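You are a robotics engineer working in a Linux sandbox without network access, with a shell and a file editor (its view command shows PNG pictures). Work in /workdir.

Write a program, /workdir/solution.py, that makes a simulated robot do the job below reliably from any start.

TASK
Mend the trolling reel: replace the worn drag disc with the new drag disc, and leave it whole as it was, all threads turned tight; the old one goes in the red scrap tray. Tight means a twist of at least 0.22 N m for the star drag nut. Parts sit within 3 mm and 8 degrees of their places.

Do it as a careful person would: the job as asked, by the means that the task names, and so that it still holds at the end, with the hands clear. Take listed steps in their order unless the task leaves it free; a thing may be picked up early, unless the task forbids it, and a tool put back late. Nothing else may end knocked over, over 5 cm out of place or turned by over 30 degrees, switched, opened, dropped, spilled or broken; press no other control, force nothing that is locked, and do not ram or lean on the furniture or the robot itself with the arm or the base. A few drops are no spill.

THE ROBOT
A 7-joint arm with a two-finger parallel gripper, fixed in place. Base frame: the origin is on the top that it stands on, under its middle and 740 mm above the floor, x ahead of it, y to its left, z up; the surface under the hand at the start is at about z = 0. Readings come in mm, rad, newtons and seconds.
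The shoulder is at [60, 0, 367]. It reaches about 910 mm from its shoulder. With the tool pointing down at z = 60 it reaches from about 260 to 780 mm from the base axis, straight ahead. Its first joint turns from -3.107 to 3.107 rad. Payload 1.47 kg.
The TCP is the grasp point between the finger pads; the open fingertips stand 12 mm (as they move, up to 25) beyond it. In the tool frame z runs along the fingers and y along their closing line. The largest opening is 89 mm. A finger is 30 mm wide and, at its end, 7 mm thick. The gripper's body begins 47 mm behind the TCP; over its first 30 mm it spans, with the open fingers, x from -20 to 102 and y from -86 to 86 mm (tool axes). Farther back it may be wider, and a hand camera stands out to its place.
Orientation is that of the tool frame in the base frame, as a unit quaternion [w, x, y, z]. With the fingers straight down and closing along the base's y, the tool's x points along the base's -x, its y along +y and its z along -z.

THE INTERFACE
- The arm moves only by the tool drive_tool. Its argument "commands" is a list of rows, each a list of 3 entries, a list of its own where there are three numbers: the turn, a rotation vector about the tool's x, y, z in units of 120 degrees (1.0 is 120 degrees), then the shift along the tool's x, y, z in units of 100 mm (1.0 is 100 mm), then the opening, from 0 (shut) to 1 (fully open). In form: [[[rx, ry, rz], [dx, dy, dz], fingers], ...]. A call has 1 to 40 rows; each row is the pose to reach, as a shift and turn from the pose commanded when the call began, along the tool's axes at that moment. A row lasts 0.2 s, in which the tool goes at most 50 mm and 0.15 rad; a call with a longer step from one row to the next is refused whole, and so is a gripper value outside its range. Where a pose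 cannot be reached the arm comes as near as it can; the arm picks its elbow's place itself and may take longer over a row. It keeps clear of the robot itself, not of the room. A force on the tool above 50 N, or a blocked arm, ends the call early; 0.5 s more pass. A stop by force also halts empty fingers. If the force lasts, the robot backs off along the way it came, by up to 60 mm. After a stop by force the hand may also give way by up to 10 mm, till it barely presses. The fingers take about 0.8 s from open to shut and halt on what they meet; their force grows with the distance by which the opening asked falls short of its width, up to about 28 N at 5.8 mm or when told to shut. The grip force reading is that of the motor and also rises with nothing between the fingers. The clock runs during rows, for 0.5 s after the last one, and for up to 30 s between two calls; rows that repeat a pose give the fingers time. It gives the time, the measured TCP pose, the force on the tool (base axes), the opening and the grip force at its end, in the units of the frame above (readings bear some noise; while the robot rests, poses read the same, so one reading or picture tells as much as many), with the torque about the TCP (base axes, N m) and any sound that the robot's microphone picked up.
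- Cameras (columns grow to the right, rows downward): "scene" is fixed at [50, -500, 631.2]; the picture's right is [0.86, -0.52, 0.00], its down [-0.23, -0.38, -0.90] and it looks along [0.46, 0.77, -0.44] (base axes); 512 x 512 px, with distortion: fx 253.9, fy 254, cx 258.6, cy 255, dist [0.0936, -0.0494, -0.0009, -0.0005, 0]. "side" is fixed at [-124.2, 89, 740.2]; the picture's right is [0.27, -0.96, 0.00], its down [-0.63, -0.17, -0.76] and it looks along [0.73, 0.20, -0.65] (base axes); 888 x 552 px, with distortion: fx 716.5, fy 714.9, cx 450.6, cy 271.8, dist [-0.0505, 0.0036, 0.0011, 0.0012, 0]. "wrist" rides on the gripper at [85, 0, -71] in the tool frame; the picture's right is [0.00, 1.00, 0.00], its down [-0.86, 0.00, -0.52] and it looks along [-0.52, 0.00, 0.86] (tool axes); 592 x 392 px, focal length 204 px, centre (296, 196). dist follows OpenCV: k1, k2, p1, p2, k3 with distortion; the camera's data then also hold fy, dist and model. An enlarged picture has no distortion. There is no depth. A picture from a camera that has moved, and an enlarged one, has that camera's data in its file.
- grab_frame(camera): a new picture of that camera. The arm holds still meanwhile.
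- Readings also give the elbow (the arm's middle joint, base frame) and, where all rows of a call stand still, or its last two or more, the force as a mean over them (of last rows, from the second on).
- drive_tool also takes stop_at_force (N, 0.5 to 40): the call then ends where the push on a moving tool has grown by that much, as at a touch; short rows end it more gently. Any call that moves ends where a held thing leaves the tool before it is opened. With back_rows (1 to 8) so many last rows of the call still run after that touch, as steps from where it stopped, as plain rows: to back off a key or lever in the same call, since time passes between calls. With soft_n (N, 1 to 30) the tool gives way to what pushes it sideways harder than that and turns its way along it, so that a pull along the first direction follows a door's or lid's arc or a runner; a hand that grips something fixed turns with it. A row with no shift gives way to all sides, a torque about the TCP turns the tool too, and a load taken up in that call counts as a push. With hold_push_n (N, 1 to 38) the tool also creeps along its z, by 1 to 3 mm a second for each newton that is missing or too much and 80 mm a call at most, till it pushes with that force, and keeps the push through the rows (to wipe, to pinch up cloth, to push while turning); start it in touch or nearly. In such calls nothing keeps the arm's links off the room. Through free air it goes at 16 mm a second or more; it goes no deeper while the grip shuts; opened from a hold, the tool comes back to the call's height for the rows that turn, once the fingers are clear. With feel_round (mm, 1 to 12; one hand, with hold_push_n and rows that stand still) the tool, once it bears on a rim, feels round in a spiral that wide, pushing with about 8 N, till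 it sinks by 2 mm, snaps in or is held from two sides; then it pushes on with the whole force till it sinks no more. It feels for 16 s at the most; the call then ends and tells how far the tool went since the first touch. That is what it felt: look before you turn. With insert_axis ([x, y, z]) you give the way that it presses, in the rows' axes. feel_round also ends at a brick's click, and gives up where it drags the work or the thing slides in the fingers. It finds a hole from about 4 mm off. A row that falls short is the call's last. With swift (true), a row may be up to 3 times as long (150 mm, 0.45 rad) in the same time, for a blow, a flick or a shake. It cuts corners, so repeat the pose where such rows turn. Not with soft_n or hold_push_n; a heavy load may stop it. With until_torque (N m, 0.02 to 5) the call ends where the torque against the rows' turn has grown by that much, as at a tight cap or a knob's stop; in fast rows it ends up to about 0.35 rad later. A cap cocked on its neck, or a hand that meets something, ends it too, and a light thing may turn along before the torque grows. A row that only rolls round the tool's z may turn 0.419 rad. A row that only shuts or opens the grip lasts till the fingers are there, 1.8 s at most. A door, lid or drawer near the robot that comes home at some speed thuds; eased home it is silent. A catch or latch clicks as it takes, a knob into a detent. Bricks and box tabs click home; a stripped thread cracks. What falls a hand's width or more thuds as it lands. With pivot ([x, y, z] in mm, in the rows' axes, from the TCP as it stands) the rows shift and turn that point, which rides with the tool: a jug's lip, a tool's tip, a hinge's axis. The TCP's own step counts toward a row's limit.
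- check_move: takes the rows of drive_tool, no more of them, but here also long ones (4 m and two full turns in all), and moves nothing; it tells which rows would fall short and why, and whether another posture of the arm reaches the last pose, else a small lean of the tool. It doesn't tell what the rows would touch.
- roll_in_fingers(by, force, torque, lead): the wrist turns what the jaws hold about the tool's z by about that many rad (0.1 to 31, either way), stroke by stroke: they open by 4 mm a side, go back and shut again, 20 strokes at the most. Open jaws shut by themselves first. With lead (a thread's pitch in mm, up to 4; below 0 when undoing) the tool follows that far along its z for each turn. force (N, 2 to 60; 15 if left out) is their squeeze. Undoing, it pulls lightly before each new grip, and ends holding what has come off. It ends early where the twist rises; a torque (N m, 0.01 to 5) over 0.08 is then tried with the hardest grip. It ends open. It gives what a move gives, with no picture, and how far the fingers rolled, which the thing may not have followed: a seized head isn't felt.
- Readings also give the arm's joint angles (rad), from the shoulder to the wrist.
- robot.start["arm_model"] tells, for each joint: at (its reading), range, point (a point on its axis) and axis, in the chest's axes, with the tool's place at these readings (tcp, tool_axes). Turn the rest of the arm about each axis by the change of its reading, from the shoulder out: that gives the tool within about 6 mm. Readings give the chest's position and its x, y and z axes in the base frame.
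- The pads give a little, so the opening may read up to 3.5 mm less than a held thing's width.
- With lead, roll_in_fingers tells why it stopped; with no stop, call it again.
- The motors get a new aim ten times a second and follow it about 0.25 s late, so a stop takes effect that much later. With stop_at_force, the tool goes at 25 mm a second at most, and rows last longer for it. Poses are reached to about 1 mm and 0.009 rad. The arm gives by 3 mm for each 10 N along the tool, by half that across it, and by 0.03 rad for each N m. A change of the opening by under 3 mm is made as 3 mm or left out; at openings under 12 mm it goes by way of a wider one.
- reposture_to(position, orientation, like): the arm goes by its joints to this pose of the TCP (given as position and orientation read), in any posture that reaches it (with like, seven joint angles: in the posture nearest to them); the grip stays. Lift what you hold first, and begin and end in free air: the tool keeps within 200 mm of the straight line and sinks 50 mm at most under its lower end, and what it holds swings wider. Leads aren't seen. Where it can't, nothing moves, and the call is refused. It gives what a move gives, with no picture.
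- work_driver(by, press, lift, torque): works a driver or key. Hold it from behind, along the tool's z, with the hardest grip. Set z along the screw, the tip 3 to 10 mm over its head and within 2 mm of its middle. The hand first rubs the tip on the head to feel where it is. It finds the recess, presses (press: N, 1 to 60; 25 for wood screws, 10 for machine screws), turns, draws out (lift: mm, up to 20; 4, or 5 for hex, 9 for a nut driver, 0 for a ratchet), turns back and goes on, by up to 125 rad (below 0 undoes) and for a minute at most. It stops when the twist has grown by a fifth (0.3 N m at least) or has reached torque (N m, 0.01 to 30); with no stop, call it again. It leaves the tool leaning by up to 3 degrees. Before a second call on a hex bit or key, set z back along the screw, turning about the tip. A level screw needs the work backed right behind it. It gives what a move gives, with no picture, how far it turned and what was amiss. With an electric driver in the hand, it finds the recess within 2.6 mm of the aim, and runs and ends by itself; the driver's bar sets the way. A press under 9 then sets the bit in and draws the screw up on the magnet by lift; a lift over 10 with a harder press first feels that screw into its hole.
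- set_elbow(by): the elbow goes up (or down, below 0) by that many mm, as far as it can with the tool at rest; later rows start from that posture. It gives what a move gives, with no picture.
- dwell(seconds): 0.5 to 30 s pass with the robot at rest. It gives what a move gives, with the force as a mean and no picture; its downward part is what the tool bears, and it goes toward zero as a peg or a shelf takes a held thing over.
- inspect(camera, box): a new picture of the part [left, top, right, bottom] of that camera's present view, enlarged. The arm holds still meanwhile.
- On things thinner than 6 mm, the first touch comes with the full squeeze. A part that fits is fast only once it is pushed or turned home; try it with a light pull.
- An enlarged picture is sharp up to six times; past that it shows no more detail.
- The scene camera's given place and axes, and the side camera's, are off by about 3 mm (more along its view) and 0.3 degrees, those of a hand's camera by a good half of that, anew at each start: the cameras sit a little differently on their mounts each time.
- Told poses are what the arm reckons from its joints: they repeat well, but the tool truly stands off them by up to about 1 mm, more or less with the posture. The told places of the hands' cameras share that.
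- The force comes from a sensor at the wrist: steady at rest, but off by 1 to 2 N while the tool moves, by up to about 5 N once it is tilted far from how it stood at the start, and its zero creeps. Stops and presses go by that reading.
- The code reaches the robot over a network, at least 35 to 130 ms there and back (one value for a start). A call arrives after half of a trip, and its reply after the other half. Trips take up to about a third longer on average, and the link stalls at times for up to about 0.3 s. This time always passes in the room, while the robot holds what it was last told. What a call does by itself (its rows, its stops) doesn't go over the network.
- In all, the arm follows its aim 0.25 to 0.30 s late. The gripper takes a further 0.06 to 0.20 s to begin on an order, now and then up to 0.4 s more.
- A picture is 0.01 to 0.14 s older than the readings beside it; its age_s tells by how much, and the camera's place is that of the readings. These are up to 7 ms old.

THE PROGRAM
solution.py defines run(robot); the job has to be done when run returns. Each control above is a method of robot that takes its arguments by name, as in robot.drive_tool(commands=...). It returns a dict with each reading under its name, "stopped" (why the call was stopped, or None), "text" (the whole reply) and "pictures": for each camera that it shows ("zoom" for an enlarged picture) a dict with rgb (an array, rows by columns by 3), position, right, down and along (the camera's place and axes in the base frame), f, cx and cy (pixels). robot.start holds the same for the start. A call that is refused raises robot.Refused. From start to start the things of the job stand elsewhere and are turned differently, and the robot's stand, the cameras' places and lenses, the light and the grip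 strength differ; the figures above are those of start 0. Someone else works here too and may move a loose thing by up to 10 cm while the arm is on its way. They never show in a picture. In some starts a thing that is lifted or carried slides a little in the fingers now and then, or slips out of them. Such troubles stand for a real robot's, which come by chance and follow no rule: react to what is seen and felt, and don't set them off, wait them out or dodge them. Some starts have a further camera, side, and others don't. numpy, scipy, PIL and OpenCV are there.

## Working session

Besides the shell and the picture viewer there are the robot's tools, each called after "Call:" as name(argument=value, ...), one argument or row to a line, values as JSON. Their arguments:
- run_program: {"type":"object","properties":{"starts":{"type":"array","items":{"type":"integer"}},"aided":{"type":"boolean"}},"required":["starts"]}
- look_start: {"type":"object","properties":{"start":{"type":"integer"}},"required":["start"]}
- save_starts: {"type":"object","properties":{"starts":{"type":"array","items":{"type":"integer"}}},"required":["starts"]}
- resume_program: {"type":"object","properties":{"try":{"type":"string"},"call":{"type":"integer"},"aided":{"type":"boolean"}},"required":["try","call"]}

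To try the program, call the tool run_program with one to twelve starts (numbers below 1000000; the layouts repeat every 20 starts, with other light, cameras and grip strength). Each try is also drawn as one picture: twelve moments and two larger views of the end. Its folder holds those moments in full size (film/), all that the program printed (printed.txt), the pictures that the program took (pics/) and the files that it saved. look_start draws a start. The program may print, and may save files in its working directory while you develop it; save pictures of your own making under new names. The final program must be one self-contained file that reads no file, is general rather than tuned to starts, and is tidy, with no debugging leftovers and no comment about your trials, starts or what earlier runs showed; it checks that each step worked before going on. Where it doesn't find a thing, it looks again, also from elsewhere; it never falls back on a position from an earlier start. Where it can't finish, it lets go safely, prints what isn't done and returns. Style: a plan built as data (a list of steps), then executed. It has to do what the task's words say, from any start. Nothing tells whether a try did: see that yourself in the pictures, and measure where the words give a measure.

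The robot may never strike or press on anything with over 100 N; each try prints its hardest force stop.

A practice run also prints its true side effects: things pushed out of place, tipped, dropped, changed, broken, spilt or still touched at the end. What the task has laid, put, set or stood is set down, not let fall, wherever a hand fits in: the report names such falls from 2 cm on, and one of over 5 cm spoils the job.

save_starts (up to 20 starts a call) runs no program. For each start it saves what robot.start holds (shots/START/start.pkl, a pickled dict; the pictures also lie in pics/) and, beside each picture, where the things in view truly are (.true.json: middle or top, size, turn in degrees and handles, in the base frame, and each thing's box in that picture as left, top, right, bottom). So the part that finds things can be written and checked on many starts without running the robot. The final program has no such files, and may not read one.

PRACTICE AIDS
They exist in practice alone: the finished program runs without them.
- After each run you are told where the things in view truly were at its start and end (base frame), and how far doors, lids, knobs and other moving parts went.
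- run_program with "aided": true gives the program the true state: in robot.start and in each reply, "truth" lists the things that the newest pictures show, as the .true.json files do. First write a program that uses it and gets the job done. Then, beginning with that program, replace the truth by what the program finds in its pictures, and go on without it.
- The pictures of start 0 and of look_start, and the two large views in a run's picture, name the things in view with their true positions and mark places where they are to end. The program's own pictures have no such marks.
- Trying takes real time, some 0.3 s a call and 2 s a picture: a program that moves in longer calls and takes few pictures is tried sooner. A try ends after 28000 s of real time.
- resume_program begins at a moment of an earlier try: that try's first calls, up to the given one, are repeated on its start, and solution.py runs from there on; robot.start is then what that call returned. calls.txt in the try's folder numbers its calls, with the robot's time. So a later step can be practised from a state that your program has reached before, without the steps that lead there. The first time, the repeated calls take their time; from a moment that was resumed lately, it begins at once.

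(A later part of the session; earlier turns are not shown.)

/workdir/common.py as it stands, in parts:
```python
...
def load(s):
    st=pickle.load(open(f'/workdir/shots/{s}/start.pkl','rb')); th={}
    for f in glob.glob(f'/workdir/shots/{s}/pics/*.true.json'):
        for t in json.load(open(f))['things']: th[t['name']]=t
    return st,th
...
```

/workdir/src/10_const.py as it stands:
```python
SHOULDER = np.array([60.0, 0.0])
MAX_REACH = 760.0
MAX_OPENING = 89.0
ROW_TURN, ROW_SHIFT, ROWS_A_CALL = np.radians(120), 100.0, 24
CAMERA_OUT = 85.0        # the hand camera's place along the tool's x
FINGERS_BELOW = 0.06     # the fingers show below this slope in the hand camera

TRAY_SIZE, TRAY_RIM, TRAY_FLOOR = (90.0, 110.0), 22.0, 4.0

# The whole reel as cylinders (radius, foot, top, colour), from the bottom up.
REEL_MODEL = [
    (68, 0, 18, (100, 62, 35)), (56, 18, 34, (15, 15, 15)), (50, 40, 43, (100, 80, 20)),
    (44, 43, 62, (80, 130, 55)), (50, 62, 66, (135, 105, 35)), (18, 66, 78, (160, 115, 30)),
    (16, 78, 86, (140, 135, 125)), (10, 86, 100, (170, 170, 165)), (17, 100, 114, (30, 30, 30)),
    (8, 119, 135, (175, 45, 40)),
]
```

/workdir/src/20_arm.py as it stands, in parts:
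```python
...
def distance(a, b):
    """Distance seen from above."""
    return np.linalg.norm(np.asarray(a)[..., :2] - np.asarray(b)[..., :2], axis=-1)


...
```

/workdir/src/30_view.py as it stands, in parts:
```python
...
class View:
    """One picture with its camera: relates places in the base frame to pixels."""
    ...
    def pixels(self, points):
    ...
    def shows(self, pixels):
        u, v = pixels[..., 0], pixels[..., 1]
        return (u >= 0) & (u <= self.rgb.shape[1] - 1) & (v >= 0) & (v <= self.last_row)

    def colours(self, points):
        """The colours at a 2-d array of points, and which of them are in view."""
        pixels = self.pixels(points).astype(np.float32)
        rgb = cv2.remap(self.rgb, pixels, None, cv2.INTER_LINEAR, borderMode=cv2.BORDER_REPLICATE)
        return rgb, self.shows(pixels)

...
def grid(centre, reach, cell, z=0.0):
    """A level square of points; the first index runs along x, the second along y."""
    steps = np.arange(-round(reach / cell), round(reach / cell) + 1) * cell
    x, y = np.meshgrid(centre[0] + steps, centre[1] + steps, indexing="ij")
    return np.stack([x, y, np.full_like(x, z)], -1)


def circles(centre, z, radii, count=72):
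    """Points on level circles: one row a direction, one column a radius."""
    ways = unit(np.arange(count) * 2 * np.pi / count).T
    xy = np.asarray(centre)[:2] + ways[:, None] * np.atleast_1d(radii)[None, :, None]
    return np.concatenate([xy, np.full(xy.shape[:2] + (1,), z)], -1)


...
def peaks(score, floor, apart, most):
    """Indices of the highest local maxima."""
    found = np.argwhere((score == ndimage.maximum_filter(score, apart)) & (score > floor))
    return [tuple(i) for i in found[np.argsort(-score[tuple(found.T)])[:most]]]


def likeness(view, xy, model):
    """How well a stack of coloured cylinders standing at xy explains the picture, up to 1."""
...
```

```bash
cd /workdir; cat src/30_view.py common.py t1.py sp.sh mont.py; cat lib0.py
```

```text
# ---------------------------------------------------------------- pictures


class View:
    """One picture with its camera: relates places in the base frame to pixels."""

    def __init__(self, picture, hand=False, shift=0.0):
        self.rgb = np.asarray(picture["rgb"], np.float32)
        self.origin = np.asarray(picture["position"], float) + shift
        self.axes = np.array([picture["right"], picture["down"], picture["along"]], float)
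        self.focal = np.array([picture["f"], picture.get("fy", picture["f"])], float)
        self.centre = np.array([picture["cx"], picture["cy"]], float) - 0.5
        self.dist = list(picture.get("dist", [0.0] * 5))
        self.last_row = self.rgb.shape[0] - 1
        if hand:
            self.last_row = min(self.last_row, self.centre[1] + FINGERS_BELOW * self.focal[1])

    def pixels(self, points):
        local = (np.asarray(points, float) - self.origin) @ self.axes.T
        depth = np.maximum(local[..., 2], 1e-3)
        x, y = local[..., 0] / depth, local[..., 1] / depth
        k1, k2, p1, p2, k3 = self.dist
        r2 = np.minimum(x * x + y * y, 3.2)
        gain = 1 + r2 * (k1 + r2 * (k2 + r2 * k3))
        bent = np.stack([x * gain + 2 * p1 * x * y + p2 * (r2 + 2 * x * x),
                         y * gain + p1 * (r2 + 2 * y * y) + 2 * p2 * x * y], -1)
        return np.where((r2 < 3.2)[..., None], bent * self.focal + self.centre, -10.0)

    def shows(self, pixels):
        u, v = pixels[..., 0], pixels[..., 1]
        return (u >= 0) & (u <= self.rgb.shape[1] - 1) & (v >= 0) & (v <= self.last_row)

    def colours(self, points):
        """The colours at a 2-d array of points, and which of them are in view."""
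        pixels = self.pixels(points).astype(np.float32)
        rgb = cv2.remap(self.rgb, pixels, None, cv2.INTER_LINEAR, borderMode=cv2.BORDER_REPLICATE)
        return rgb, self.shows(pixels)

    def carried(self, point, z):
        """Where the line of sight through a point meets the level z."""
        ray = np.asarray(point, float) - self.origin
        return self.origin + ray * (z - self.origin[2]) / ray[2]


def grid(centre, reach, cell, z=0.0):
    """A level square of points; the first index runs along x, the second along y."""
    steps = np.arange(-round(reach / cell), round(reach / cell) + 1) * cell
    x, y = np.meshgrid(centre[0] + steps, centre[1] + steps, indexing="ij")
    return np.stack([x, y, np.full_like(x, z)], -1)


def circles(centre, z, radii, count=72):
    """Points on level circles: one row a direction, one column a radius."""
    ways = unit(np.arange(count) * 2 * np.pi / count).T
    xy = np.asarray(centre)[:2] + ways[:, None] * np.atleast_1d(radii)[None, :, None]
    return np.concatenate([xy, np.full(xy.shape[:2] + (1,), z)], -1)


def redness(rgb):
    return (rgb[..., 0] - rgb[..., 1]) / (rgb[..., 0] + rgb[..., 1] + 20)


def peaks(score, floor, apart, most):
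    """Indices of the highest local maxima."""
    found = np.argwhere((score == ndimage.maximum_filter(score, apart)) & (score > floor))
    return [tuple(i) for i in found[np.argsort(-score[tuple(found.T)])[:most]]]


def likeness(view, xy, model):
    """How well a stack of coloured cylinders standing at xy explains the picture, up to 1."""
    outlines = [view.pixels(np.concatenate([circles(xy, z, radius, 24)[:, 0] for z in (foot, top)]))
                for radius, foot, top, _ in model]
    every = np.concatenate(outlines)
    if view.shows(every).mean() < 0.7 or every.min() == -10.0:
        return 0.0
    low = np.maximum(np.floor(every.min(0)).astype(int) - 1, 0)
    high = np.minimum(np.ceil(every.max(0)).astype(int) + 2, [view.rgb.shape[1], int(view.last_row)])
    seen = view.rgb[low[1]:high[1], low[0]:high[0]]
    label = np.zeros(seen.shape[:2], np.uint8)
    for index, outline in enumerate(outlines, 1):
        cv2.fillConvexPoly(label, cv2.convexHull(((outline - low) * 16).astype(np.int32)), index, shift=4)
    inside = label[label > 0]
    weight = np.bincount(inside)[inside, None] ** -0.5

    def features(rgb):
        light = rgb.mean(1, keepdims=True)
        values = np.hstack([0.4 * light, rgb - light])
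        values = (values - (values * weight).sum(0) / weight.sum()) * np.sqrt(weight)
        return values / (np.linalg.norm(values) + 1e-6)

    drawn = np.array([colour for *_, colour in model], float)[inside - 1]
    return float((features(drawn) * features(seen[label > 0])).sum())


def spot_reel(views):
    """The reel's rough place: the red speck under which the pictures show the rest of it."""
    best, place = 0.0, None
    for view in views:
        points = grid((0, 0), 800, 5.0, 128.0)
        rgb, shown = view.colours(points)
        red = ndimage.gaussian_filter(redness(rgb), 0.8) * shown * (distance(points, SHOULDER) < MAX_REACH)
        for index in peaks(red, 0.15, 7, 40):
            xy = points[index][:2]
            scores = [likeness(other, xy, REEL_MODEL) for other in views]
            if max(scores) > 0.6 and sum(s * s for s in scores if s > 0) > best:
                best, place = sum(s * s for s in scores if s > 0), xy
    return place


def spot_tray(view, reel):
    """The red tray's middle and the direction of its long side, or None."""
    points = grid(reel, 600, 2.5, TRAY_RIM)
    rgb, shown = view.colours(points)
    red = ndimage.gaussian_filter(redness(rgb), 0.7) * shown
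    best, found = np.inf, None
    for level in (0.34, 0.28, 0.22):
        labels, count = ndimage.label(ndimage.binary_opening(ndimage.binary_fill_holes(red > level), iterations=2))
        for label in np.flatnonzero(np.bincount(labels.ravel())[1:] * 2.5 ** 2 > 6000) + 1:
            patch = points[labels == label][:, :2].astype(np.float32)
            middle, sides, turn = cv2.minAreaRect(patch)
            misfit = np.abs(np.sort(sides) - TRAY_SIZE).max()
            filled = len(patch) * 2.5 ** 2 / np.prod(sides)
            if misfit < min(best, 45) and filled > 0.8 and distance(middle, reel) > 90:
                best, found = misfit, (np.array(middle), np.radians(turn + 90 * (sides[0] < sides[1])))
    return found

import glob,os,pickle,json,time
exec(''.join(open(f).read() for f in sorted(glob.glob('/workdir/src/[0-9]*.py'))))
from mont import mont
np.set_printoptions(suppress=True,precision=2)
def load(s):
    st=pickle.load(open(f'/workdir/shots/{s}/start.pkl','rb')); th={}
    for f in glob.glob(f'/workdir/shots/{s}/pics/*.true.json'):
        for t in json.load(open(f))['things']: th[t['name']]=t
    return st,th
def pic(f):
    d=json.load(open(f[:-4]+'.json')); d['rgb']=cv2.imread(f)[...,::-1].copy(); return d
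from common import *
print(attitude(-np.pi/2,np.radians(30)))
for s in sorted(map(int,os.listdir('shots'))):
    st,th=load(s); c=np.array(th['spindle cap']['centre'][:2]); tr=th['red scrap tray inside']
    V={k:View(p,k=='wrist') for k,p in st['pictures'].items()}
    t=time.time(); out=[]
    for ks in (['scene'],['scene','wrist'],['scene','wrist','side']):
        r=spot_reel([V[k] for k in ks]); out.append(None if r is None else round(float(distance(r,c))))
    t=time.time()-t
    trs=[spot_tray(v,c) for v in V.values()]
    print(s,out,[round(likeness(v,c,REEL_MODEL),2) for v in V.values()],'tray',[None if x is None else (round(float(distance(x[0],tr['top']))),round(np.degrees(wrap(x[1]-np.radians(tr['yaw']),np.pi)))) for x in trs],round(t,1))
#!/bin/bash
d=$(ls -d /workdir/runs/* | tail -1); cols=${1:-3}; w=${2:-592}; shift; shift
python3 /workdir/mont.py /workdir/v/m.png $cols $w $(ls $d/pics/*${1:-zoom}.png)
echo $d; ls $d/pics/*${1:-zoom}.png | xargs -n1 basename | tr '\n' ' '
import sys,cv2,numpy as np
def mont(files,out,cols,w):
    ims=[]
    for f in files:
        im=cv2.imread(f) if isinstance(f,str) else f
        h=int(im.shape[0]*w/im.shape[1]); ims.append(cv2.resize(im,(w,h),interpolation=cv2.INTER_AREA if w<im.shape[1] else cv2.INTER_CUBIC))
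    H=max(i.shape[0] for i in ims)
    rows=(len(ims)+cols-1)//cols
    M=np.zeros((rows*H,cols*w,3),np.uint8)
    for k,i in enumerate(ims):
        M[k//cols*H:k//cols*H+i.shape[0],k%cols*w:k%cols*w+w]=i
        cv2.putText(M,str(k),(k%cols*w+3,k//cols*H+16),0,0.55,(0,255,255),2)
    cv2.imwrite(out,M)
if __name__=='__main__':
    mont(sys.argv[4:],sys.argv[1],int(sys.argv[2]),int(sys.argv[3]))
import numpy as np, cv2
from scipy.spatial.transform import Rotation as Rot
def Rq(q): return Rot.from_quat([q[1],q[2],q[3],q[0]]).as_matrix()
def qR(R):
    q=Rot.from_matrix(R).as_quat(); return [q[3],q[0],q[1],q[2]]
def down(yaw):
    c,s=np.cos(yaw),np.sin(yaw)
    return np.array([[c,s,0],[s,-c,0],[0,0,-1.]])
def wrap(a): return (a+np.pi)%(2*np.pi)-np.pi
def az(p): return np.arctan2(p[1],p[0]-60)
class Arm:
    def __init__(s,robot):
        s.r=robot; s.last=robot.start; s.g=min(1,s.last['width']/89); s.sync()
    def sync(s): s.cp=s.p; s.cR=s.R
    @property
    def p(s): return np.array(s.last['position'],float)
    @property
    def R(s): return Rq(s.last['orientation'])
    @property
    def yaw(s): return np.arctan2(s.R[1,0],s.R[0,0])
    def call(s,name,**k):
        o=getattr(s.r,name)(**k)
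        if 'position' in o: s.last=o
        return o
    def show(s,tag='',full=False):
        o=s.last
        e=np.degrees(Rot.from_matrix(s.R@s.cR.T).as_rotvec()).round(2)
        print(tag,'t',o['clock'],'p',o['position'],'dp',(s.p-s.cp).round(1),'yaw %.1f'%np.degrees(s.yaw),'F',o['wrist_force'],'T',o['ft_torque'],'w',o['width'],'gf',o['grip_force'],'j7',o['joint angles'][6])
        std=('clock','position','orientation','wrist_force','ft_torque','width','grip_force','joint angles','elbow','chest','joints allow')
        for l in o['text'].split('\n'):
            if full or not l.startswith(std): print('     |',l[:260])
    def truth(s,pic=True):
        o=s.r.grab_frame(camera='wrist') if pic else s.last
        for t in o.get('truth',[]):
            if 'centre' in t and t['name'] in WATCH: print('     T',t['name'],t['centre'],t['yaw'],t['tilt'])
        return o
    def go(s,p=None,R=None,g=None,step=35,astep=0.13,hold=1,**k):
        p=s.cp if p is None else np.array(p,float); R=s.cR if R is None else R
        if g is not None: s.g=g
        d=s.cR.T@(p-s.cp); rv=Rot.from_matrix(s.cR.T@R).as_rotvec()
        n=int(max(1,np.ceil(np.linalg.norm(d)/step),np.ceil(np.linalg.norm(rv)/astep)))
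        n=min(n,40-hold)
        rows=[[list(rv*i/n/np.radians(120)),list(d*i/n/100),s.g] for i in range(1,n+1)]
        rows+=[rows[-1]]*hold
        o=s.call('drive_tool',commands=rows[:40],**k)
        s.cp,s.cR=p,R
        if o['stopped']: s.sync()
        return o
    def turn(s,by,dz=0,step=0.4,hold=1,**k):
        # by: change of heading (counter-clockwise from above)
        n=int(np.ceil(abs(by)/step)) or 1
        rows=[[[0,0,-by*i/n/np.radians(120)],[0,0,-dz*i/n/100],s.g] for i in range(1,n+1)]
        rows+=[rows[-1]]*hold
        o=s.call('drive_tool',commands=rows,**k)
        s.cR=Rot.from_rotvec([0,0,by]).as_matrix()@s.cR; s.cp=s.cp+[0,0,dz]
        if o['stopped']: s.sync()
        return o
    def head(s,yaw,at=None):
        j7=s.last['joint angles'][6]
        want=wrap(az(s.cp if at is None else at)-yaw)
        cy=np.arctan2(s.cR[1,0],s.cR[0,0])
        by=wrap(yaw-cy); by+=2*np.pi*np.round((j7-want-by)/(2*np.pi))
        s.turn(by); s.go(R=down(yaw))
    def grip(s,g):
        s.g=g
        return s.call('drive_tool',commands=[[[0,0,0],[0,0,0],g]])
    def repost(s,p,yaw):
        a=az(p)
        o=s.call('reposture_to',position=list(p),orientation=qR(down(yaw)),like=[a,0,0,1.3,0,1.3,wrap(a-yaw)])
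        s.cp=np.array(p,float); s.cR=down(yaw)
        return o
    def zoom(s,P,r):
        c=dict(position=s.p+s.R@[85,0,-71],right=s.R@[0,1,0],down=s.R@[-.857,0,-.515],along=s.R@[-.515,0,.857],f=204,cx=296,cy=196)
        u,v=proj(c,P)
        return s.r.inspect(camera='wrist',box=[int(max(0,u-1.5*r)),int(max(0,v-r)),int(min(592,u+1.5*r)),int(min(392,v+r))])
    def fixed(s,P,r,cam='side'):
        c=s.r.start['pictures'].get(cam) or s.r.grab_frame(camera=cam)['pictures'][cam]
        u,v=proj(c,P)
        return s.r.inspect(camera=cam,box=[int(u-1.5*r),int(v-r),int(u+1.5*r),int(v+r)])
def tip(w): return np.interp(w,[8,16,20,32,42,48,56,70,89],[25,25.3,25.3,24.8,24.1,23.2,22,18.7,12.2])
def proj(c,P):
    d=np.array(P,float)-c['position']
    z=d@c['along']
    return np.stack([c['cx']+c['f']*(d@c['right'])/z,c['cy']+c.get('fy',c['f'])*(d@c['down'])/z],-1)
def lean(yaw,th):
    return down(yaw)@Rot.from_rotvec([0,-th,0]).as_matrix()
WATCH=['worn drag disc']
np.set_printoptions(suppress=True)
```

View /workdir/start0/pics/000_side.png

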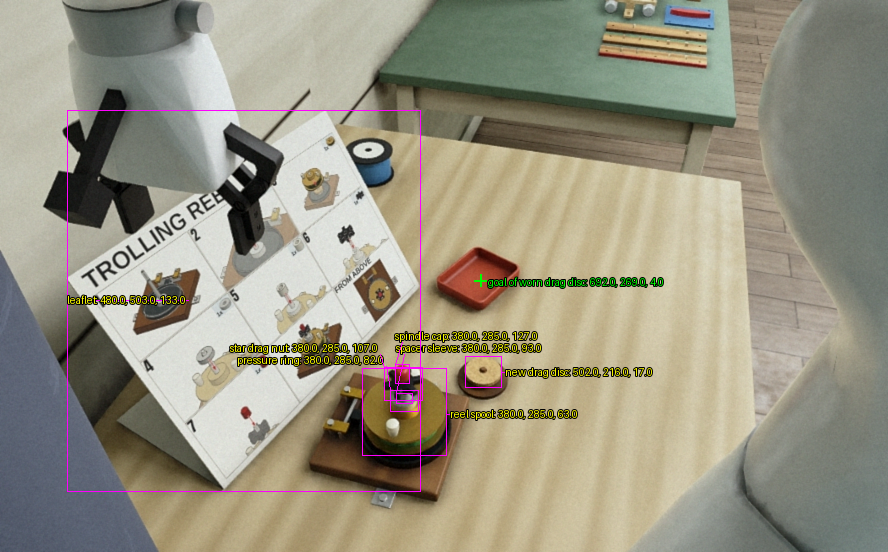

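```bash
cd /workdir; python3 mont.py v/m.png 4 480 shots/{0,3,7,10,14,127,131,137}/pics/*scene.png; python3 mont.py v/m2.png 4 480 shots/{0,3,7,10,14,127,131,137}/pics/*wrist.png; ls shots/0/pics; cat shots/0/pics/*wrist.true.json | head -c 2500; for s in $(ls shots); do ls shots/$s/pics | grep -c side.png; done | tr '\n' ' '
```

```text
000_scene.json
000_scene.png
000_scene.true.json
000_side.json
000_side.png
000_side.true.json
000_wrist.json
000_wrist.png
000_wrist.true.json
{"time_s": 0.0, "things": [{"name": "new drag disc", "centre": [502.0, 216.0, 17.0], "size": [48.0, 46.0, 6.0], "yaw": -30.0, "tilt": 0, "foot_top_z": [14.0, 20.0], "box": [223, 206, 241, 221]}, {"name": "reel spool", "centre": [380.0, 285.0, 63.0], "size": [100.0, 100.0, 46.0], "yaw": 0.0, "tilt": 0, "foot_top_z": [40.0, 86.0], "box": [225, 159, 270, 205]}, {"name": "pressure ring", "centre": [380.0, 285.0, 82.0], "size": [32.0, 30.0, 8.0], "yaw": 0.0, "tilt": 0, "foot_top_z": [78.0, 86.0], "box": [238, 180, 253, 193]}, {"name": "spacer sleeve", "centre": [380.0, 285.0, 93.0], "size": [20.0, 20.0, 14.0], "yaw": 0.0, "tilt": 0, "foot_top_z": [86.0, 100.0]}, {"name": "star drag nut", "centre": [380.0, 285.0, 107.0], "size": [44.0, 42.0, 14.0], "yaw": 0.0, "tilt": 0, "foot_top_z": [100.0, 114.0], "box": [233, 184, 253, 203]}, {"name": "spindle cap", "centre": [380.0, 285.0, 127.0], "size": [16.0, 16.0, 16.0], "yaw": 0.0, "tilt": 0, "foot_top_z": [119.0, 135.0], "box": [237, 192, 246, 202]}, {"name": "red scrap tray inside", "top": [692.0, 269.0, 4.0], "size": [94.0, 74.0], "yaw": -23.0}, {"name": "leaflet", "centre": [480.0, 503.0, 133.0], "size": [420.0, 193.0, 265.0], "yaw": -16.0, "tilt": 0, "foot_top_z": [0.0, 265.0], "box": [282, 121, 467, 348]}]}1 1 1 1 1 1 1 1 1 1 1 1 1 1 1 1 1 1 1 1 1 1 1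 1 1 1 1 1 1 1 1 1 1 1 1 1 1 1 1 1 
```

View /workdir/v/m.png

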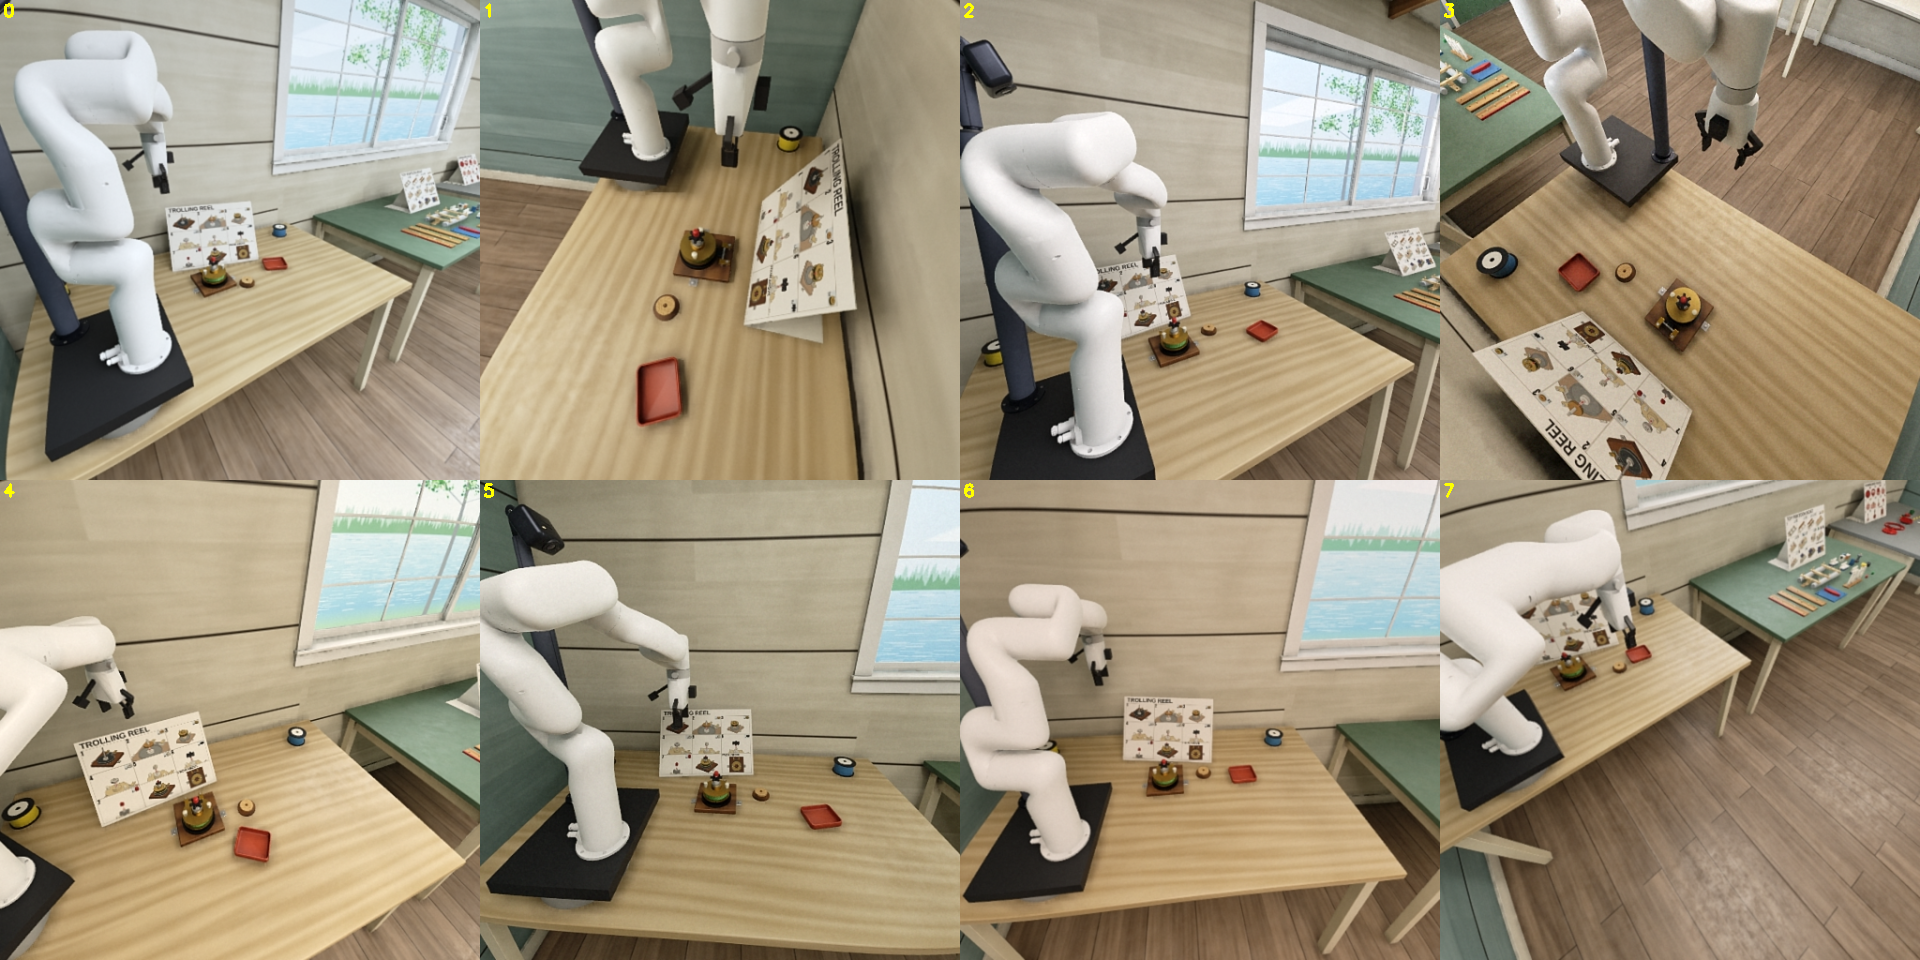

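View /workdir/v/m2.png

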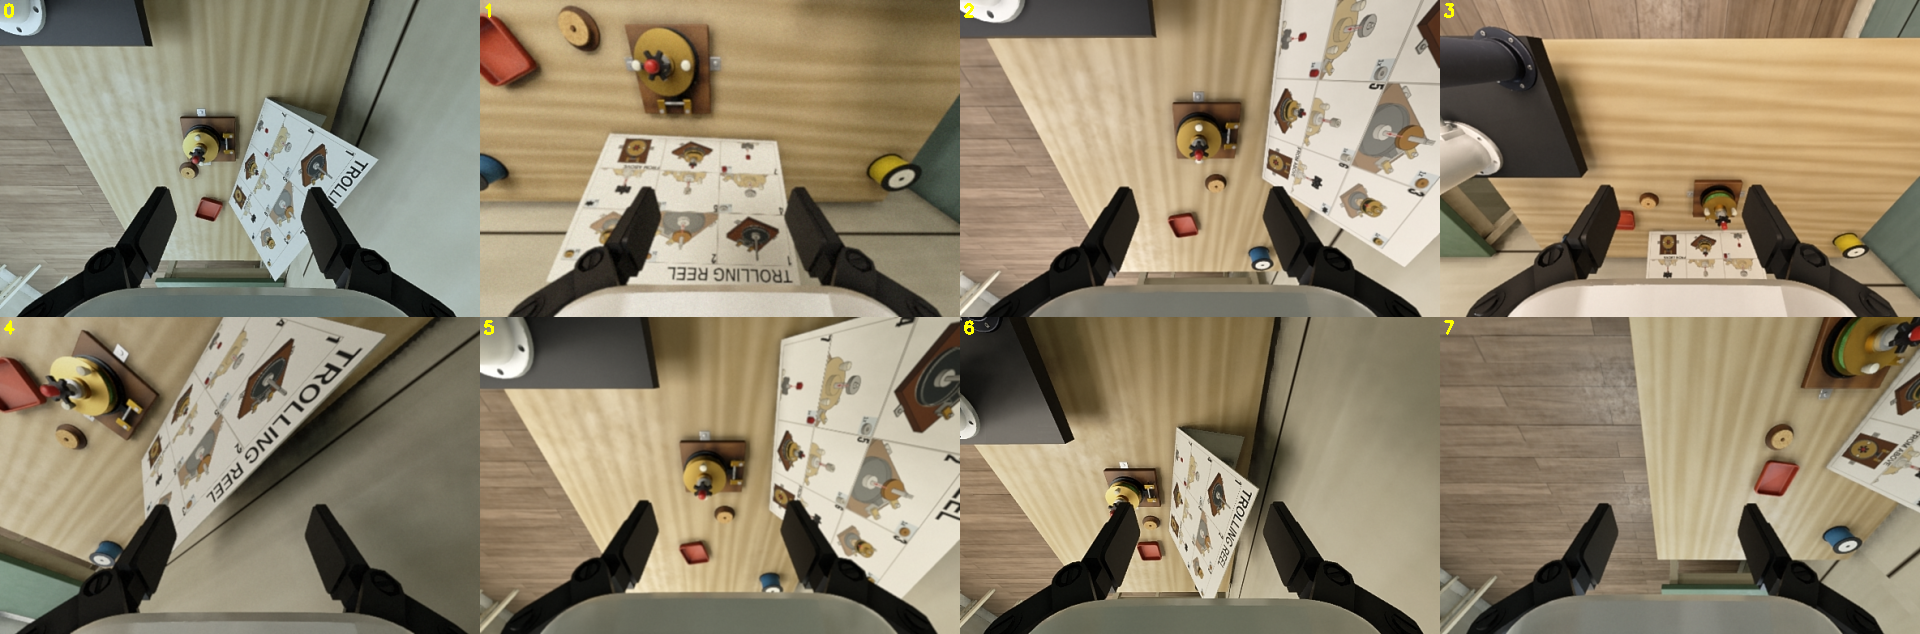

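```bash
cd /workdir; cat > t2.py <<'E'
from common import *
M=[(125,0,0,(0,0,0))]+[m for m in REEL_MODEL]
acc={}
for s in sorted(map(int,os.listdir('shots'))):
    st,th=load(s); c=np.array(th['spindle cap']['centre'][:2])
    for k,p in st['pictures'].items():
        v=View(p,k=='wrist')
        outl=[v.pixels(np.concatenate([circles(c,z,r,24)[:,0] for z in (f,t)])) for r,f,t,_ in M]
        ev=np.concatenate(outl)
        if v.shows(ev).mean()<0.95: continue
        lab=np.zeros(v.rgb.shape[:2],np.uint8)
        for i,o in enumerate(outl,1): cv2.fillConvexPoly(lab,cv2.convexHull((o*16).astype(np.int32)),i,shift=4)
        tab=np.median(v.rgb[lab==1],0)
        for i in range(1,len(M)+1):
            if (lab==i).sum()>2: acc.setdefault((k,i),[]).append(v.rgb[lab==i].mean(0)/tab if i>1 else tab)
for k in sorted(acc): print(k,M[k[1]-1][:3],len(acc[k]),np.mean(acc[k],0),np.std(acc[k],0))
E
python3 t2.py
```

```text
('scene', 1) (125, 0, 0) 40 [157.91 137.38 100.03] [16.35 15.75 13.99]
('scene', 2) (68, 0, 18) 40 [0.58 0.46 0.38] [0.03 0.04 0.05]
('scene', 3) (56, 18, 34) 40 [0.23 0.18 0.13] [0.07 0.06 0.06]
('scene', 4) (50, 40, 43) 40 [0.28 0.28 0.15] [0.1  0.11 0.07]
('scene', 5) (44, 43, 62) 35 [0.4  0.52 0.29] [0.09 0.14 0.11]
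('scene', 6) (50, 62, 66) 40 [0.76 0.72 0.48] [0.16 0.16 0.14]
('scene', 7) (18, 66, 78) 40 [0.69 0.58 0.29] [0.07 0.07 0.08]
('scene', 8) (16, 78, 86) 40 [0.69 0.67 0.59] [0.09 0.1  0.16]
('scene', 9) (10, 86, 100) 32 [0.82 0.88 1.03] [0.08 0.1  0.15]
('scene', 10) (17, 100, 114) 40 [0.49 0.48 0.51] [0.07 0.08 0.1 ]
('scene', 11) (8, 119, 135) 40 [0.78 0.49 0.55] [0.11 0.13 0.19]
('side', 1) (125, 0, 0) 40 [160.71 138.23  99.82] [14.94 14.02 12.16]
('side', 2) (68, 0, 18) 40 [0.58 0.45 0.35] [0.02 0.02 0.02]
('side', 3) (56, 18, 34) 40 [0.16 0.12 0.1 ] [0.03 0.02 0.03]
('side', 4) (50, 40, 43) 40 [0.32 0.31 0.14] [0.06 0.06 0.03]
('side', 5) (44, 43, 62) 40 [0.4  0.6  0.33] [0.09 0.15 0.12]
('side', 6) (50, 62, 66) 40 [0.73 0.69 0.44] [0.1  0.11 0.11]
('side', 7) (18, 66, 78) 40 [0.71 0.57 0.25] [0.06 0.06 0.08]
('side', 8) (16, 78, 86) 40 [0.76 0.77 0.76] [0.03 0.05 0.1 ]
('side', 9) (10, 86, 100) 40 [0.85 0.95 1.19] [0.1  0.12 0.17]
('side', 10) (17, 100, 114) 40 [0.39 0.39 0.45] [0.04 0.04 0.06]
('side', 11) (8, 119, 135) 40 [0.9  0.45 0.49] [0.08 0.08 0.08]
('wrist', 1) (125, 0, 0) 26 [161.94 141.73 105.88] [14.84 13.76 11.61]
('wrist', 2) (68, 0, 18) 26 [0.59 0.49 0.43] [0.06 0.04 0.04]
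('wrist', 3) (56, 18, 34) 26 [0.24 0.21 0.19] [0.07 0.06 0.06]
('wrist', 4) (50, 40, 43) 25 [0.35 0.31 0.17] [0.13 0.12 0.08]
('wrist', 5) (44, 43, 62) 9 [0.37 0.39 0.16] [0.08 0.16 0.13]
('wrist', 6) (50, 62, 66) 26 [0.9  0.86 0.61] [0.16 0.19 0.2 ]
('wrist', 7) (18, 66, 78) 26 [0.63 0.55 0.32] [0.09 0.09 0.09]
('wrist', 8) (16, 78, 86) 26 [0.62 0.63 0.64] [0.13 0.15 0.19]
('wrist', 9) (10, 86, 100) 6 [0.74 0.83 1.04] [0.13 0.15 0.21]
('wrist', 10) (17, 100, 114) 26 [0.44 0.43 0.45] [0.08 0.09 0.1 ]
('wrist', 11) (8, 119, 135) 26 [0.89 0.44 0.46] [0.08 0.06 0.06]
```

```bash
cd /workdir; python3 - <<'E'
import re
s=open('src/10_const.py').read()
s=s[:s.index('# The whole reel as')]+'''# The whole reel on its table as cylinders (radius, foot, top, colour), from the bottom up.
REEL_MODEL = [
    (110, 0, 0, (160, 139, 102)), (68, 0, 18, (93, 64, 38)), (56, 18, 34, (32, 23, 14)),
    (50, 40, 43, (50, 42, 15)), (44, 43, 62, (64, 78, 30)), (50, 62, 66, (125, 103, 50)),
    (18, 66, 78, (110, 79, 28)), (16, 78, 86, (112, 97, 68)), (10, 86, 100, (132, 124, 112)),
    (17, 100, 114, (68, 58, 47)), (8, 119, 135, (142, 62, 48)),
]

'''
open('src/10_const.py','w').write(s)
s=open('src/30_view.py').read()
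a=s.index('def spot_reel'); b=s.index('def spot_tray')
s=s[:a]+'''def climb(score, start, steps):
    """Walk uphill on a function of a place, in ever smaller steps; gives (score, place)."""
    best = (score(start), np.asarray(start, float))
    for step in steps:
        for _ in range(8):
            near = max(((score(xy), xy) for xy in circles(best[1], 0, step, 4)[:, 0, :2]), key=lambda s: s[0])
            if near[0] <= best[0]:
                break
            best = near
    return best


def spot_reel(view):
    """Dark clumps within reach as (likeness to the reel, place), the likeliest first."""
    points = grid(SHOULDER, MAX_REACH + 100, 10.0, 30.0)
    rgb, shown = view.colours(points)
    light = np.log(rgb.mean(-1) + 10)
    darkness = ndimage.gaussian_filter(light, 9) - ndimage.gaussian_filter(light, 3)
    in_reach = (distance(points, SHOULDER) < MAX_REACH) & (distance(points, (0, 0)) > 240)
    found = [climb(lambda xy: likeness(view, xy, REEL_MODEL), points[index][:2], (12, 4))
             for index in peaks(darkness * shown * in_reach, 0.1, 7, 8)]
    return sorted(found, key=lambda spot: -spot[0])


'''+s[b:]
open('src/30_view.py','w').write(s)
E
cat > t1.py <<'E'
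from common import *
for s in sorted(map(int,os.listdir('shots'))):
    st,th=load(s); c=np.array(th['spindle cap']['centre'][:2]); tr=th['red scrap tray inside']
    V={k:View(p,k=='wrist') for k,p in st['pictures'].items()}
    t=time.time(); out=[]
    for k in V:
        r=spot_reel(V[k]); good=[x for x in r if distance(x[1],c)<40]; bad=[x for x in r if distance(x[1],c)>=40]
        out.append('%s %s | %.2f'%(k,'%.2f %2d'%(good[0][0],distance(good[0][1],c)) if good else '  --   ',bad[0][0] if bad else 0))
    print(s,out,round(time.time()-t,1))
E
python3 t1.py
```

```text
0 ['scene 0.77  4 | 0.31', 'wrist   --    | 0.30', 'side   --    | 0.39'] 1.4
1 ['scene 0.76  9 | 0.29', 'wrist   --    | 0.21', 'side 0.68  2 | 0.36'] 1.1
2 ['scene   --    | 0.35', 'wrist   --    | 0.27', 'side 0.74  6 | 0.40'] 1.1
3 ['scene   --    | 0.30', 'wrist   --    | 0.36', 'side 0.75  7 | 0.36'] 0.7
4 ['scene 0.77  3 | 0.25', 'wrist   --    | 0.30', 'side 0.77  7 | 0.35'] 0.9
5 ['scene 0.78  7 | 0.26', 'wrist 0.70  2 | 0.06', 'side 0.78  2 | 0.33'] 0.9
6 ['scene   --    | 0.36', 'wrist   --    | 0.27', 'side 0.76  2 | 0.20'] 1.1
7 ['scene 0.77 11 | 0.32', 'wrist   --    | 0.34', 'side 0.73  3 | 0.30'] 0.9
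8 ['scene 0.77  6 | 0.33', 'wrist   --    | 0.31', 'side 0.77  4 | 0.33'] 0.8
9 ['scene 0.77  2 | 0.35', 'wrist   --    | 0.34', 'side 0.69  6 | 0.20'] 1.0
10 ['scene   --    | 0.38', 'wrist   --    | 0.00', 'side 0.74  2 | 0.32'] 0.6
11 ['scene 0.77  6 | 0.33', 'wrist   --    | 0.31', 'side 0.77  1 | 0.36'] 1.0
12 ['scene 0.78  5 | 0.29', 'wrist 0.71  1 | 0.11', 'side 0.76  2 | 0.34'] 0.9
13 ['scene 0.75  4 | 0.28', 'wrist   --    | 0.35', 'side 0.76  2 | 0.33'] 0.8
14 ['scene 0.78  5 | 0.38', 'wrist   --    | 0.31', 'side 0.74  5 | 0.36'] 1.1
15 ['scene 0.77  4 | 0.31', 'wrist   --    | 0.33', 'side 0.76  8 | 0.38'] 0.9
16 ['scene 0.76  1 | 0.27', 'wrist 0.71  2 | 0.22', 'side 0.75  5 | 0.34'] 1.0
17 ['scene 0.78  7 | 0.27', 'wrist 0.69  2 | 0.16', 'side 0.77  1 | 0.38'] 0.8
18 ['scene 0.73  8 | 0.26', 'wrist 0.74  2 | 0.15', 'side 0.76  4 | 0.30'] 1.0
19 ['scene   --    | 0.32', 'wrist   --    | 0.20', 'side 0.75  2 | 0.32'] 0.7
120 ['scene 0.77 11 | 0.29', 'wrist   --    | 0.34', 'side 0.75  4 | 0.29'] 0.9
121 ['scene 0.79  2 | 0.31', 'wrist   --    | 0.33', 'side 0.76  1 | 0.28'] 0.8
122 ['scene   --    | 0.35', 'wrist   --    | 0.41', 'side 0.76  3 | 0.36'] 0.8
123 ['scene   --    | 0.33', 'wrist 0.72  1 | 0.14', 'side 0.77  1 | 0.32'] 0.8
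124 ['scene 0.77  8 | 0.33', 'wrist 0.72  5 | 0.19', 'side 0.73  3 | 0.40'] 1.1
125 ['scene 0.76  6 | 0.37', 'wrist 0.71  3 | 0.06', 'side 0.69  2 | 0.41'] 1.2
126 ['scene   --    | 0.38', 'wrist   --    | 0.28', 'side 0.76  2 | 0.30'] 0.9
127 ['scene 0.77  3 | 0.37', 'wrist   --    | 0.36', 'side 0.75  3 | 0.35'] 0.8
128 ['scene 0.77  8 | 0.34', 'wrist 0.80  1 | 0.22', 'side 0.74  3 | 0.33'] 0.7
129 ['scene 0.75  2 | 0.21', 'wrist   --    | 0.31', 'side 0.78  2 | 0.34'] 1.0
130 ['scene   --    | 0.44', 'wrist   --    | 0.26', 'side 0.77  5 | 0.35'] 1.0
131 ['scene 0.78  6 | 0.38', 'wrist   --    | 0.30', 'side 0.76  3 | 0.32'] 0.9
132 ['scene 0.76  6 | 0.37', 'wrist   --    | 0.29', 'side 0.76  3 | 0.33'] 0.7
133 ['scene 0.79 13 | 0.26', 'wrist 0.78  1 | 0.11', 'side 0.78  3 | 0.40'] 0.9
134 ['scene 0.73  3 | 0.35', 'wrist   --    | 0.37', 'side 0.73  1 | 0.33'] 1.1
135 ['scene 0.75  9 | 0.29', 'wrist 0.73  2 | 0.16', 'side 0.76  1 | 0.42'] 0.7
136 ['scene 0.78  7 | 0.31', 'wrist   --    | 0.22', 'side 0.76  3 | 0.34'] 0.7
137 ['scene 0.78  1 | 0.36', 'wrist   --    | 0.29', 'side 0.67  3 | 0.34'] 1.0
138 ['scene 0.76  3 | 0.30', 'wrist   --    | 0.36', 'side 0.76  6 | 0.33'] 1.0
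139 ['scene 0.78  4 | 0.28', 'wrist   --    | 0.31', 'side 0.76  5 | 0.40'] 0.7
```

```bash
cd /workdir; python3 - <<'E'
s=open('src/30_view.py').read()
a=s.index('def spot_reel'); b=s.index('def spot_tray')
s=s[:a]+'''def spot_reel(view):
    """(likeness, place) of the dark clump within reach that looks most like the reel."""
    points = grid(SHOULDER, MAX_REACH + 100, 10.0, 30.0)
    rgb, shown = view.colours(points)
    light = np.log(rgb.mean(-1) + 10)
    darkness = ndimage.gaussian_filter(light, 9) - ndimage.gaussian_filter(light, 3)
    in_reach = (distance(points, SHOULDER) < MAX_REACH) & (distance(points, (0, 0)) > 240)

    def score(xy):
        return likeness(view, xy, REEL_MODEL)

    clumps = sorted((points[index][:2] for index in peaks(darkness * shown * in_reach, 0.1, 5, 80)), key=score)
    return max((climb(score, xy, (12, 4)) for xy in clumps[-8:]), key=lambda spot: spot[0], default=(0.0, None))


'''+s[b:]
open('src/30_view.py','w').write(s)
E
cat > t1.py <<'E'
from common import *
for s in sorted(map(int,os.listdir('shots'))):
    st,th=load(s); c=np.array(th['spindle cap']['centre'][:2]); tr=th['red scrap tray inside']
    V={k:View(p,k=='wrist') for k,p in st['pictures'].items()}
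    t=time.time(); out=[]
    for k in V:
        r=spot_reel(V[k])
        out.append('%s %.2f %3d'%(k,r[0],distance(r[1],c)))
    print(s,out,round(time.time()-t,1))
E
python3 t1.py
```

```text
0 ['scene 0.77   4', 'wrist 0.30  69', 'side 0.39 447'] 1.4
1 ['scene 0.76   9', 'wrist 0.21  59', 'side 0.68   2'] 1.1
2 ['scene 0.35 1018', 'wrist 0.27 495', 'side 0.74   6'] 1.1
3 ['scene 0.30 1040', 'wrist 0.36 181', 'side 0.36 430'] 0.8
4 ['scene 0.25 400', 'wrist 0.30 211', 'side 0.77   7'] 1.0
5 ['scene 0.78   7', 'wrist 0.70   2', 'side 0.78   2'] 0.8
6 ['scene 0.34 1047', 'wrist 0.27 534', 'side 0.76   2'] 1.0
7 ['scene 0.77  11', 'wrist 0.34 483', 'side 0.73   3'] 0.8
8 ['scene 0.77   6', 'wrist 0.31 430', 'side 0.32 615'] 0.7
9 ['scene 0.35 434', 'wrist 0.34 437', 'side 0.69   6'] 1.0
10 ['scene 0.32 1065', 'wrist 0.00 403', 'side 0.74   2'] 0.6
11 ['scene 0.33 487', 'wrist 0.31 367', 'side 0.36 640'] 0.9
12 ['scene 0.78   5', 'wrist 0.71   1', 'side 0.34 415'] 0.8
13 ['scene 0.28 395', 'wrist 0.35 359', 'side 0.33 606'] 1.0
14 ['scene 0.78   5', 'wrist 0.31 532', 'side 0.74   5'] 1.1
15 ['scene 0.77   4', 'wrist 0.33 193', 'side 0.38 417'] 0.8
16 ['scene 0.27 408', 'wrist 0.71   2', 'side 0.37 649'] 0.9
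17 ['scene 0.78   7', 'wrist 0.69   2', 'side 0.38 636'] 0.8
18 ['scene 0.73   8', 'wrist 0.74   2', 'side 0.33 1163'] 0.9
19 ['scene 0.32  61', 'wrist 0.20 187', 'side 0.75   2'] 0.8
120 ['scene 0.77  11', 'wrist 0.34 419', 'side 0.29 707'] 1.0
121 ['scene 0.39 201', 'wrist 0.33 410', 'side 0.27 423'] 0.8
122 ['scene 0.32 347', 'wrist 0.41 369', 'side 0.30 550'] 0.7
123 ['scene 0.33 336', 'wrist 0.72   1', 'side 0.31 606'] 0.7
124 ['scene 0.33 565', 'wrist 0.72   5', 'side 0.40 243'] 1.0
125 ['scene 0.76   6', 'wrist 0.71   3', 'side 0.69   2'] 1.2
126 ['scene 0.36 823', 'wrist 0.28 496', 'side 0.29 708'] 0.8
127 ['scene 0.37 298', 'wrist 0.36  68', 'side 0.75   3'] 0.7
128 ['scene 0.77   8', 'wrist 0.80   1', 'side 0.74   3'] 0.8
129 ['scene 0.75   2', 'wrist 0.31 382', 'side 0.34 631'] 0.9
130 ['scene 0.44 829', 'wrist 0.26 469', 'side 0.77   5'] 0.9
131 ['scene 0.38 287', 'wrist 0.30 448', 'side 0.32 621'] 0.8
132 ['scene 0.36 280', 'wrist 0.29  59', 'side 0.33 424'] 0.6
133 ['scene 0.79  13', 'wrist 0.78   1', 'side 0.40 602'] 1.0
134 ['scene 0.35 579', 'wrist 0.37 542', 'side 0.73   1'] 1.1
135 ['scene 0.75   9', 'wrist 0.73   2', 'side 0.42 614'] 0.7
136 ['scene 0.78   7', 'wrist 0.22  60', 'side 0.34 641'] 0.7
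137 ['scene 0.78   1', 'wrist 0.29 234', 'side 0.67   3'] 1.0
138 ['scene 0.76   3', 'wrist 0.36  78', 'side 0.33 665'] 0.9
139 ['scene 0.78   4', 'wrist 0.31 430', 'side 0.40 602'] 0.7
```

```bash
cd /workdir; python3 - <<'E'
s=open('src/30_view.py').read()
a=s.index('def spot_reel'); b=s.index('def spot_tray')
s=s[:a]+'''def spot_reel(view):
    """(likeness, place) of the dark clump within reach that looks most like the reel."""
    points = grid(SHOULDER, MAX_REACH + 100, 15.0, 30.0)
    rgb, shown = view.colours(points)
    light = np.log(rgb.mean(-1) + 10)
    dark = ndimage.gaussian_filter(light, 6) - ndimage.gaussian_filter(light, 2) > 0.1
    in_reach = (distance(points, SHOULDER) < MAX_REACH) & (distance(points, (0, 0)) > 240)

    def score(xy):
        return likeness(view, xy, REEL_MODEL)

    places = sorted(points[dark & shown & in_reach][:, :2], key=score)
    return max((climb(score, xy, (8, 3)) for xy in places[-6:]), key=lambda spot: spot[0], default=(0.0, None))


'''+s[b:]
open('src/30_view.py','w').write(s)
E
python3 t1.py
```

```text
0 ['scene 0.77   5', 'wrist 0.59   4', 'side 0.71   0'] 3.3
1 ['scene 0.77  10', 'wrist 0.68   0', 'side 0.67   3'] 2.8
2 ['scene 0.73   5', 'wrist 0.28 495', 'side 0.75   4'] 2.9
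3 ['scene 0.70   3', 'wrist 0.70   4', 'side 0.76   5'] 3.7
4 ['scene 0.77   3', 'wrist 0.81   1', 'side 0.78   6'] 4.2
5 ['scene 0.78   7', 'wrist 0.72   2', 'side 0.78   2'] 3.0
6 ['scene 0.65   1', 'wrist 0.28 508', 'side 0.77   1'] 2.8
7 ['scene 0.79  10', 'wrist 0.66   2', 'side 0.74   3'] 3.2
8 ['scene 0.78   4', 'wrist 0.66   3', 'side 0.76   3'] 4.1
9 ['scene 0.78   4', 'wrist 0.62   0', 'side 0.70   5'] 3.7
10 ['scene 0.61   6', 'wrist 0.14 438', 'side 0.76   2'] 3.1
11 ['scene 0.78   7', 'wrist 0.60   0', 'side 0.78   2'] 3.6
12 ['scene 0.78   5', 'wrist 0.71   1', 'side 0.77   2'] 3.9
13 ['scene 0.76   7', 'wrist 0.60   2', 'side 0.77   2'] 4.2
14 ['scene 0.79   4', 'wrist 0.62   2', 'side 0.74   5'] 3.5
15 ['scene 0.78   5', 'wrist 0.58   3', 'side 0.77   7'] 3.6
16 ['scene 0.77   3', 'wrist 0.72   2', 'side 0.77   3'] 4.1
17 ['scene 0.79   8', 'wrist 0.71   1', 'side 0.77   1'] 3.9
18 ['scene 0.73   6', 'wrist 0.74   2', 'side 0.78   5'] 3.6
19 ['scene 0.55   2', 'wrist 0.36  50', 'side 0.76   1'] 3.5
120 ['scene 0.77  11', 'wrist 0.59   2', 'side 0.77   3'] 4.0
121 ['scene 0.79   3', 'wrist 0.64   3', 'side 0.77   2'] 3.5
122 ['scene 0.72   9', 'wrist 0.41 370', 'side 0.76   5'] 3.7
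123 ['scene 0.72   3', 'wrist 0.74   0', 'side 0.78   2'] 3.8
124 ['scene 0.78   6', 'wrist 0.75   3', 'side 0.73   2'] 3.4
125 ['scene 0.77   5', 'wrist 0.71   4', 'side 0.71   2'] 2.9
126 ['scene 0.63   1', 'wrist 0.28 495', 'side 0.77   1'] 3.7
127 ['scene 0.78   4', 'wrist 0.57  12', 'side 0.75   2'] 3.0
128 ['scene 0.77   6', 'wrist 0.80   2', 'side 0.74   3'] 3.4
129 ['scene 0.76   0', 'wrist 0.59   0', 'side 0.78   2'] 2.9
130 ['scene 0.62   7', 'wrist 0.00  94', 'side 0.77   3'] 3.3
131 ['scene 0.79   5', 'wrist 0.30 450', 'side 0.77   4'] 3.0
132 ['scene 0.76   8', 'wrist 0.62   3', 'side 0.77   1'] 3.1
133 ['scene 0.80  11', 'wrist 0.80   1', 'side 0.79   3'] 3.9
134 ['scene 0.75   2', 'wrist 0.69   0', 'side 0.74   2'] 2.5
135 ['scene 0.78   5', 'wrist 0.73   1', 'side 0.77   2'] 3.7
136 ['scene 0.78  10', 'wrist 0.71   3', 'side 0.77   3'] 3.7
137 ['scene 0.79   3', 'wrist 0.77  10', 'side 0.68   0'] 3.3
138 ['scene 0.76   2', 'wrist 0.62   4', 'side 0.77   5'] 3.7
139 ['scene 0.79   4', 'wrist 0.67   2', 'side 0.77   3'] 3.7
```

```bash
cd /workdir; for d in runs/*; do echo $d $(ls $d/pics | grep -c zoom.png) $(ls $d/pics | grep -c wrist.png) $(ls $d/pics | grep -c true); done; python3 mont.py v/m.png 4 480 $(ls runs/002*/pics/*zoom.png runs/003*/pics/*zoom.png runs/004*/pics/*zoom.png | head -20)
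```

```text
runs/002_start0 12 6 0
runs/003_start5 0 1 0
runs/004_start5 1 1 0
runs/005_start5 3 2 0
runs/006_start5 6 5 0
runs/007_start5 21 4 0
runs/008_start5 6 2 0
runs/009_start5 0 12 0
runs/010_start5 0 6 0
runs/011_start5 0 2 0
runs/012_start5 0 16 0
runs/013_start5 0 1 0ls: cannot access 'runs/003*/pics/*zoom.png': No such file or directory
```

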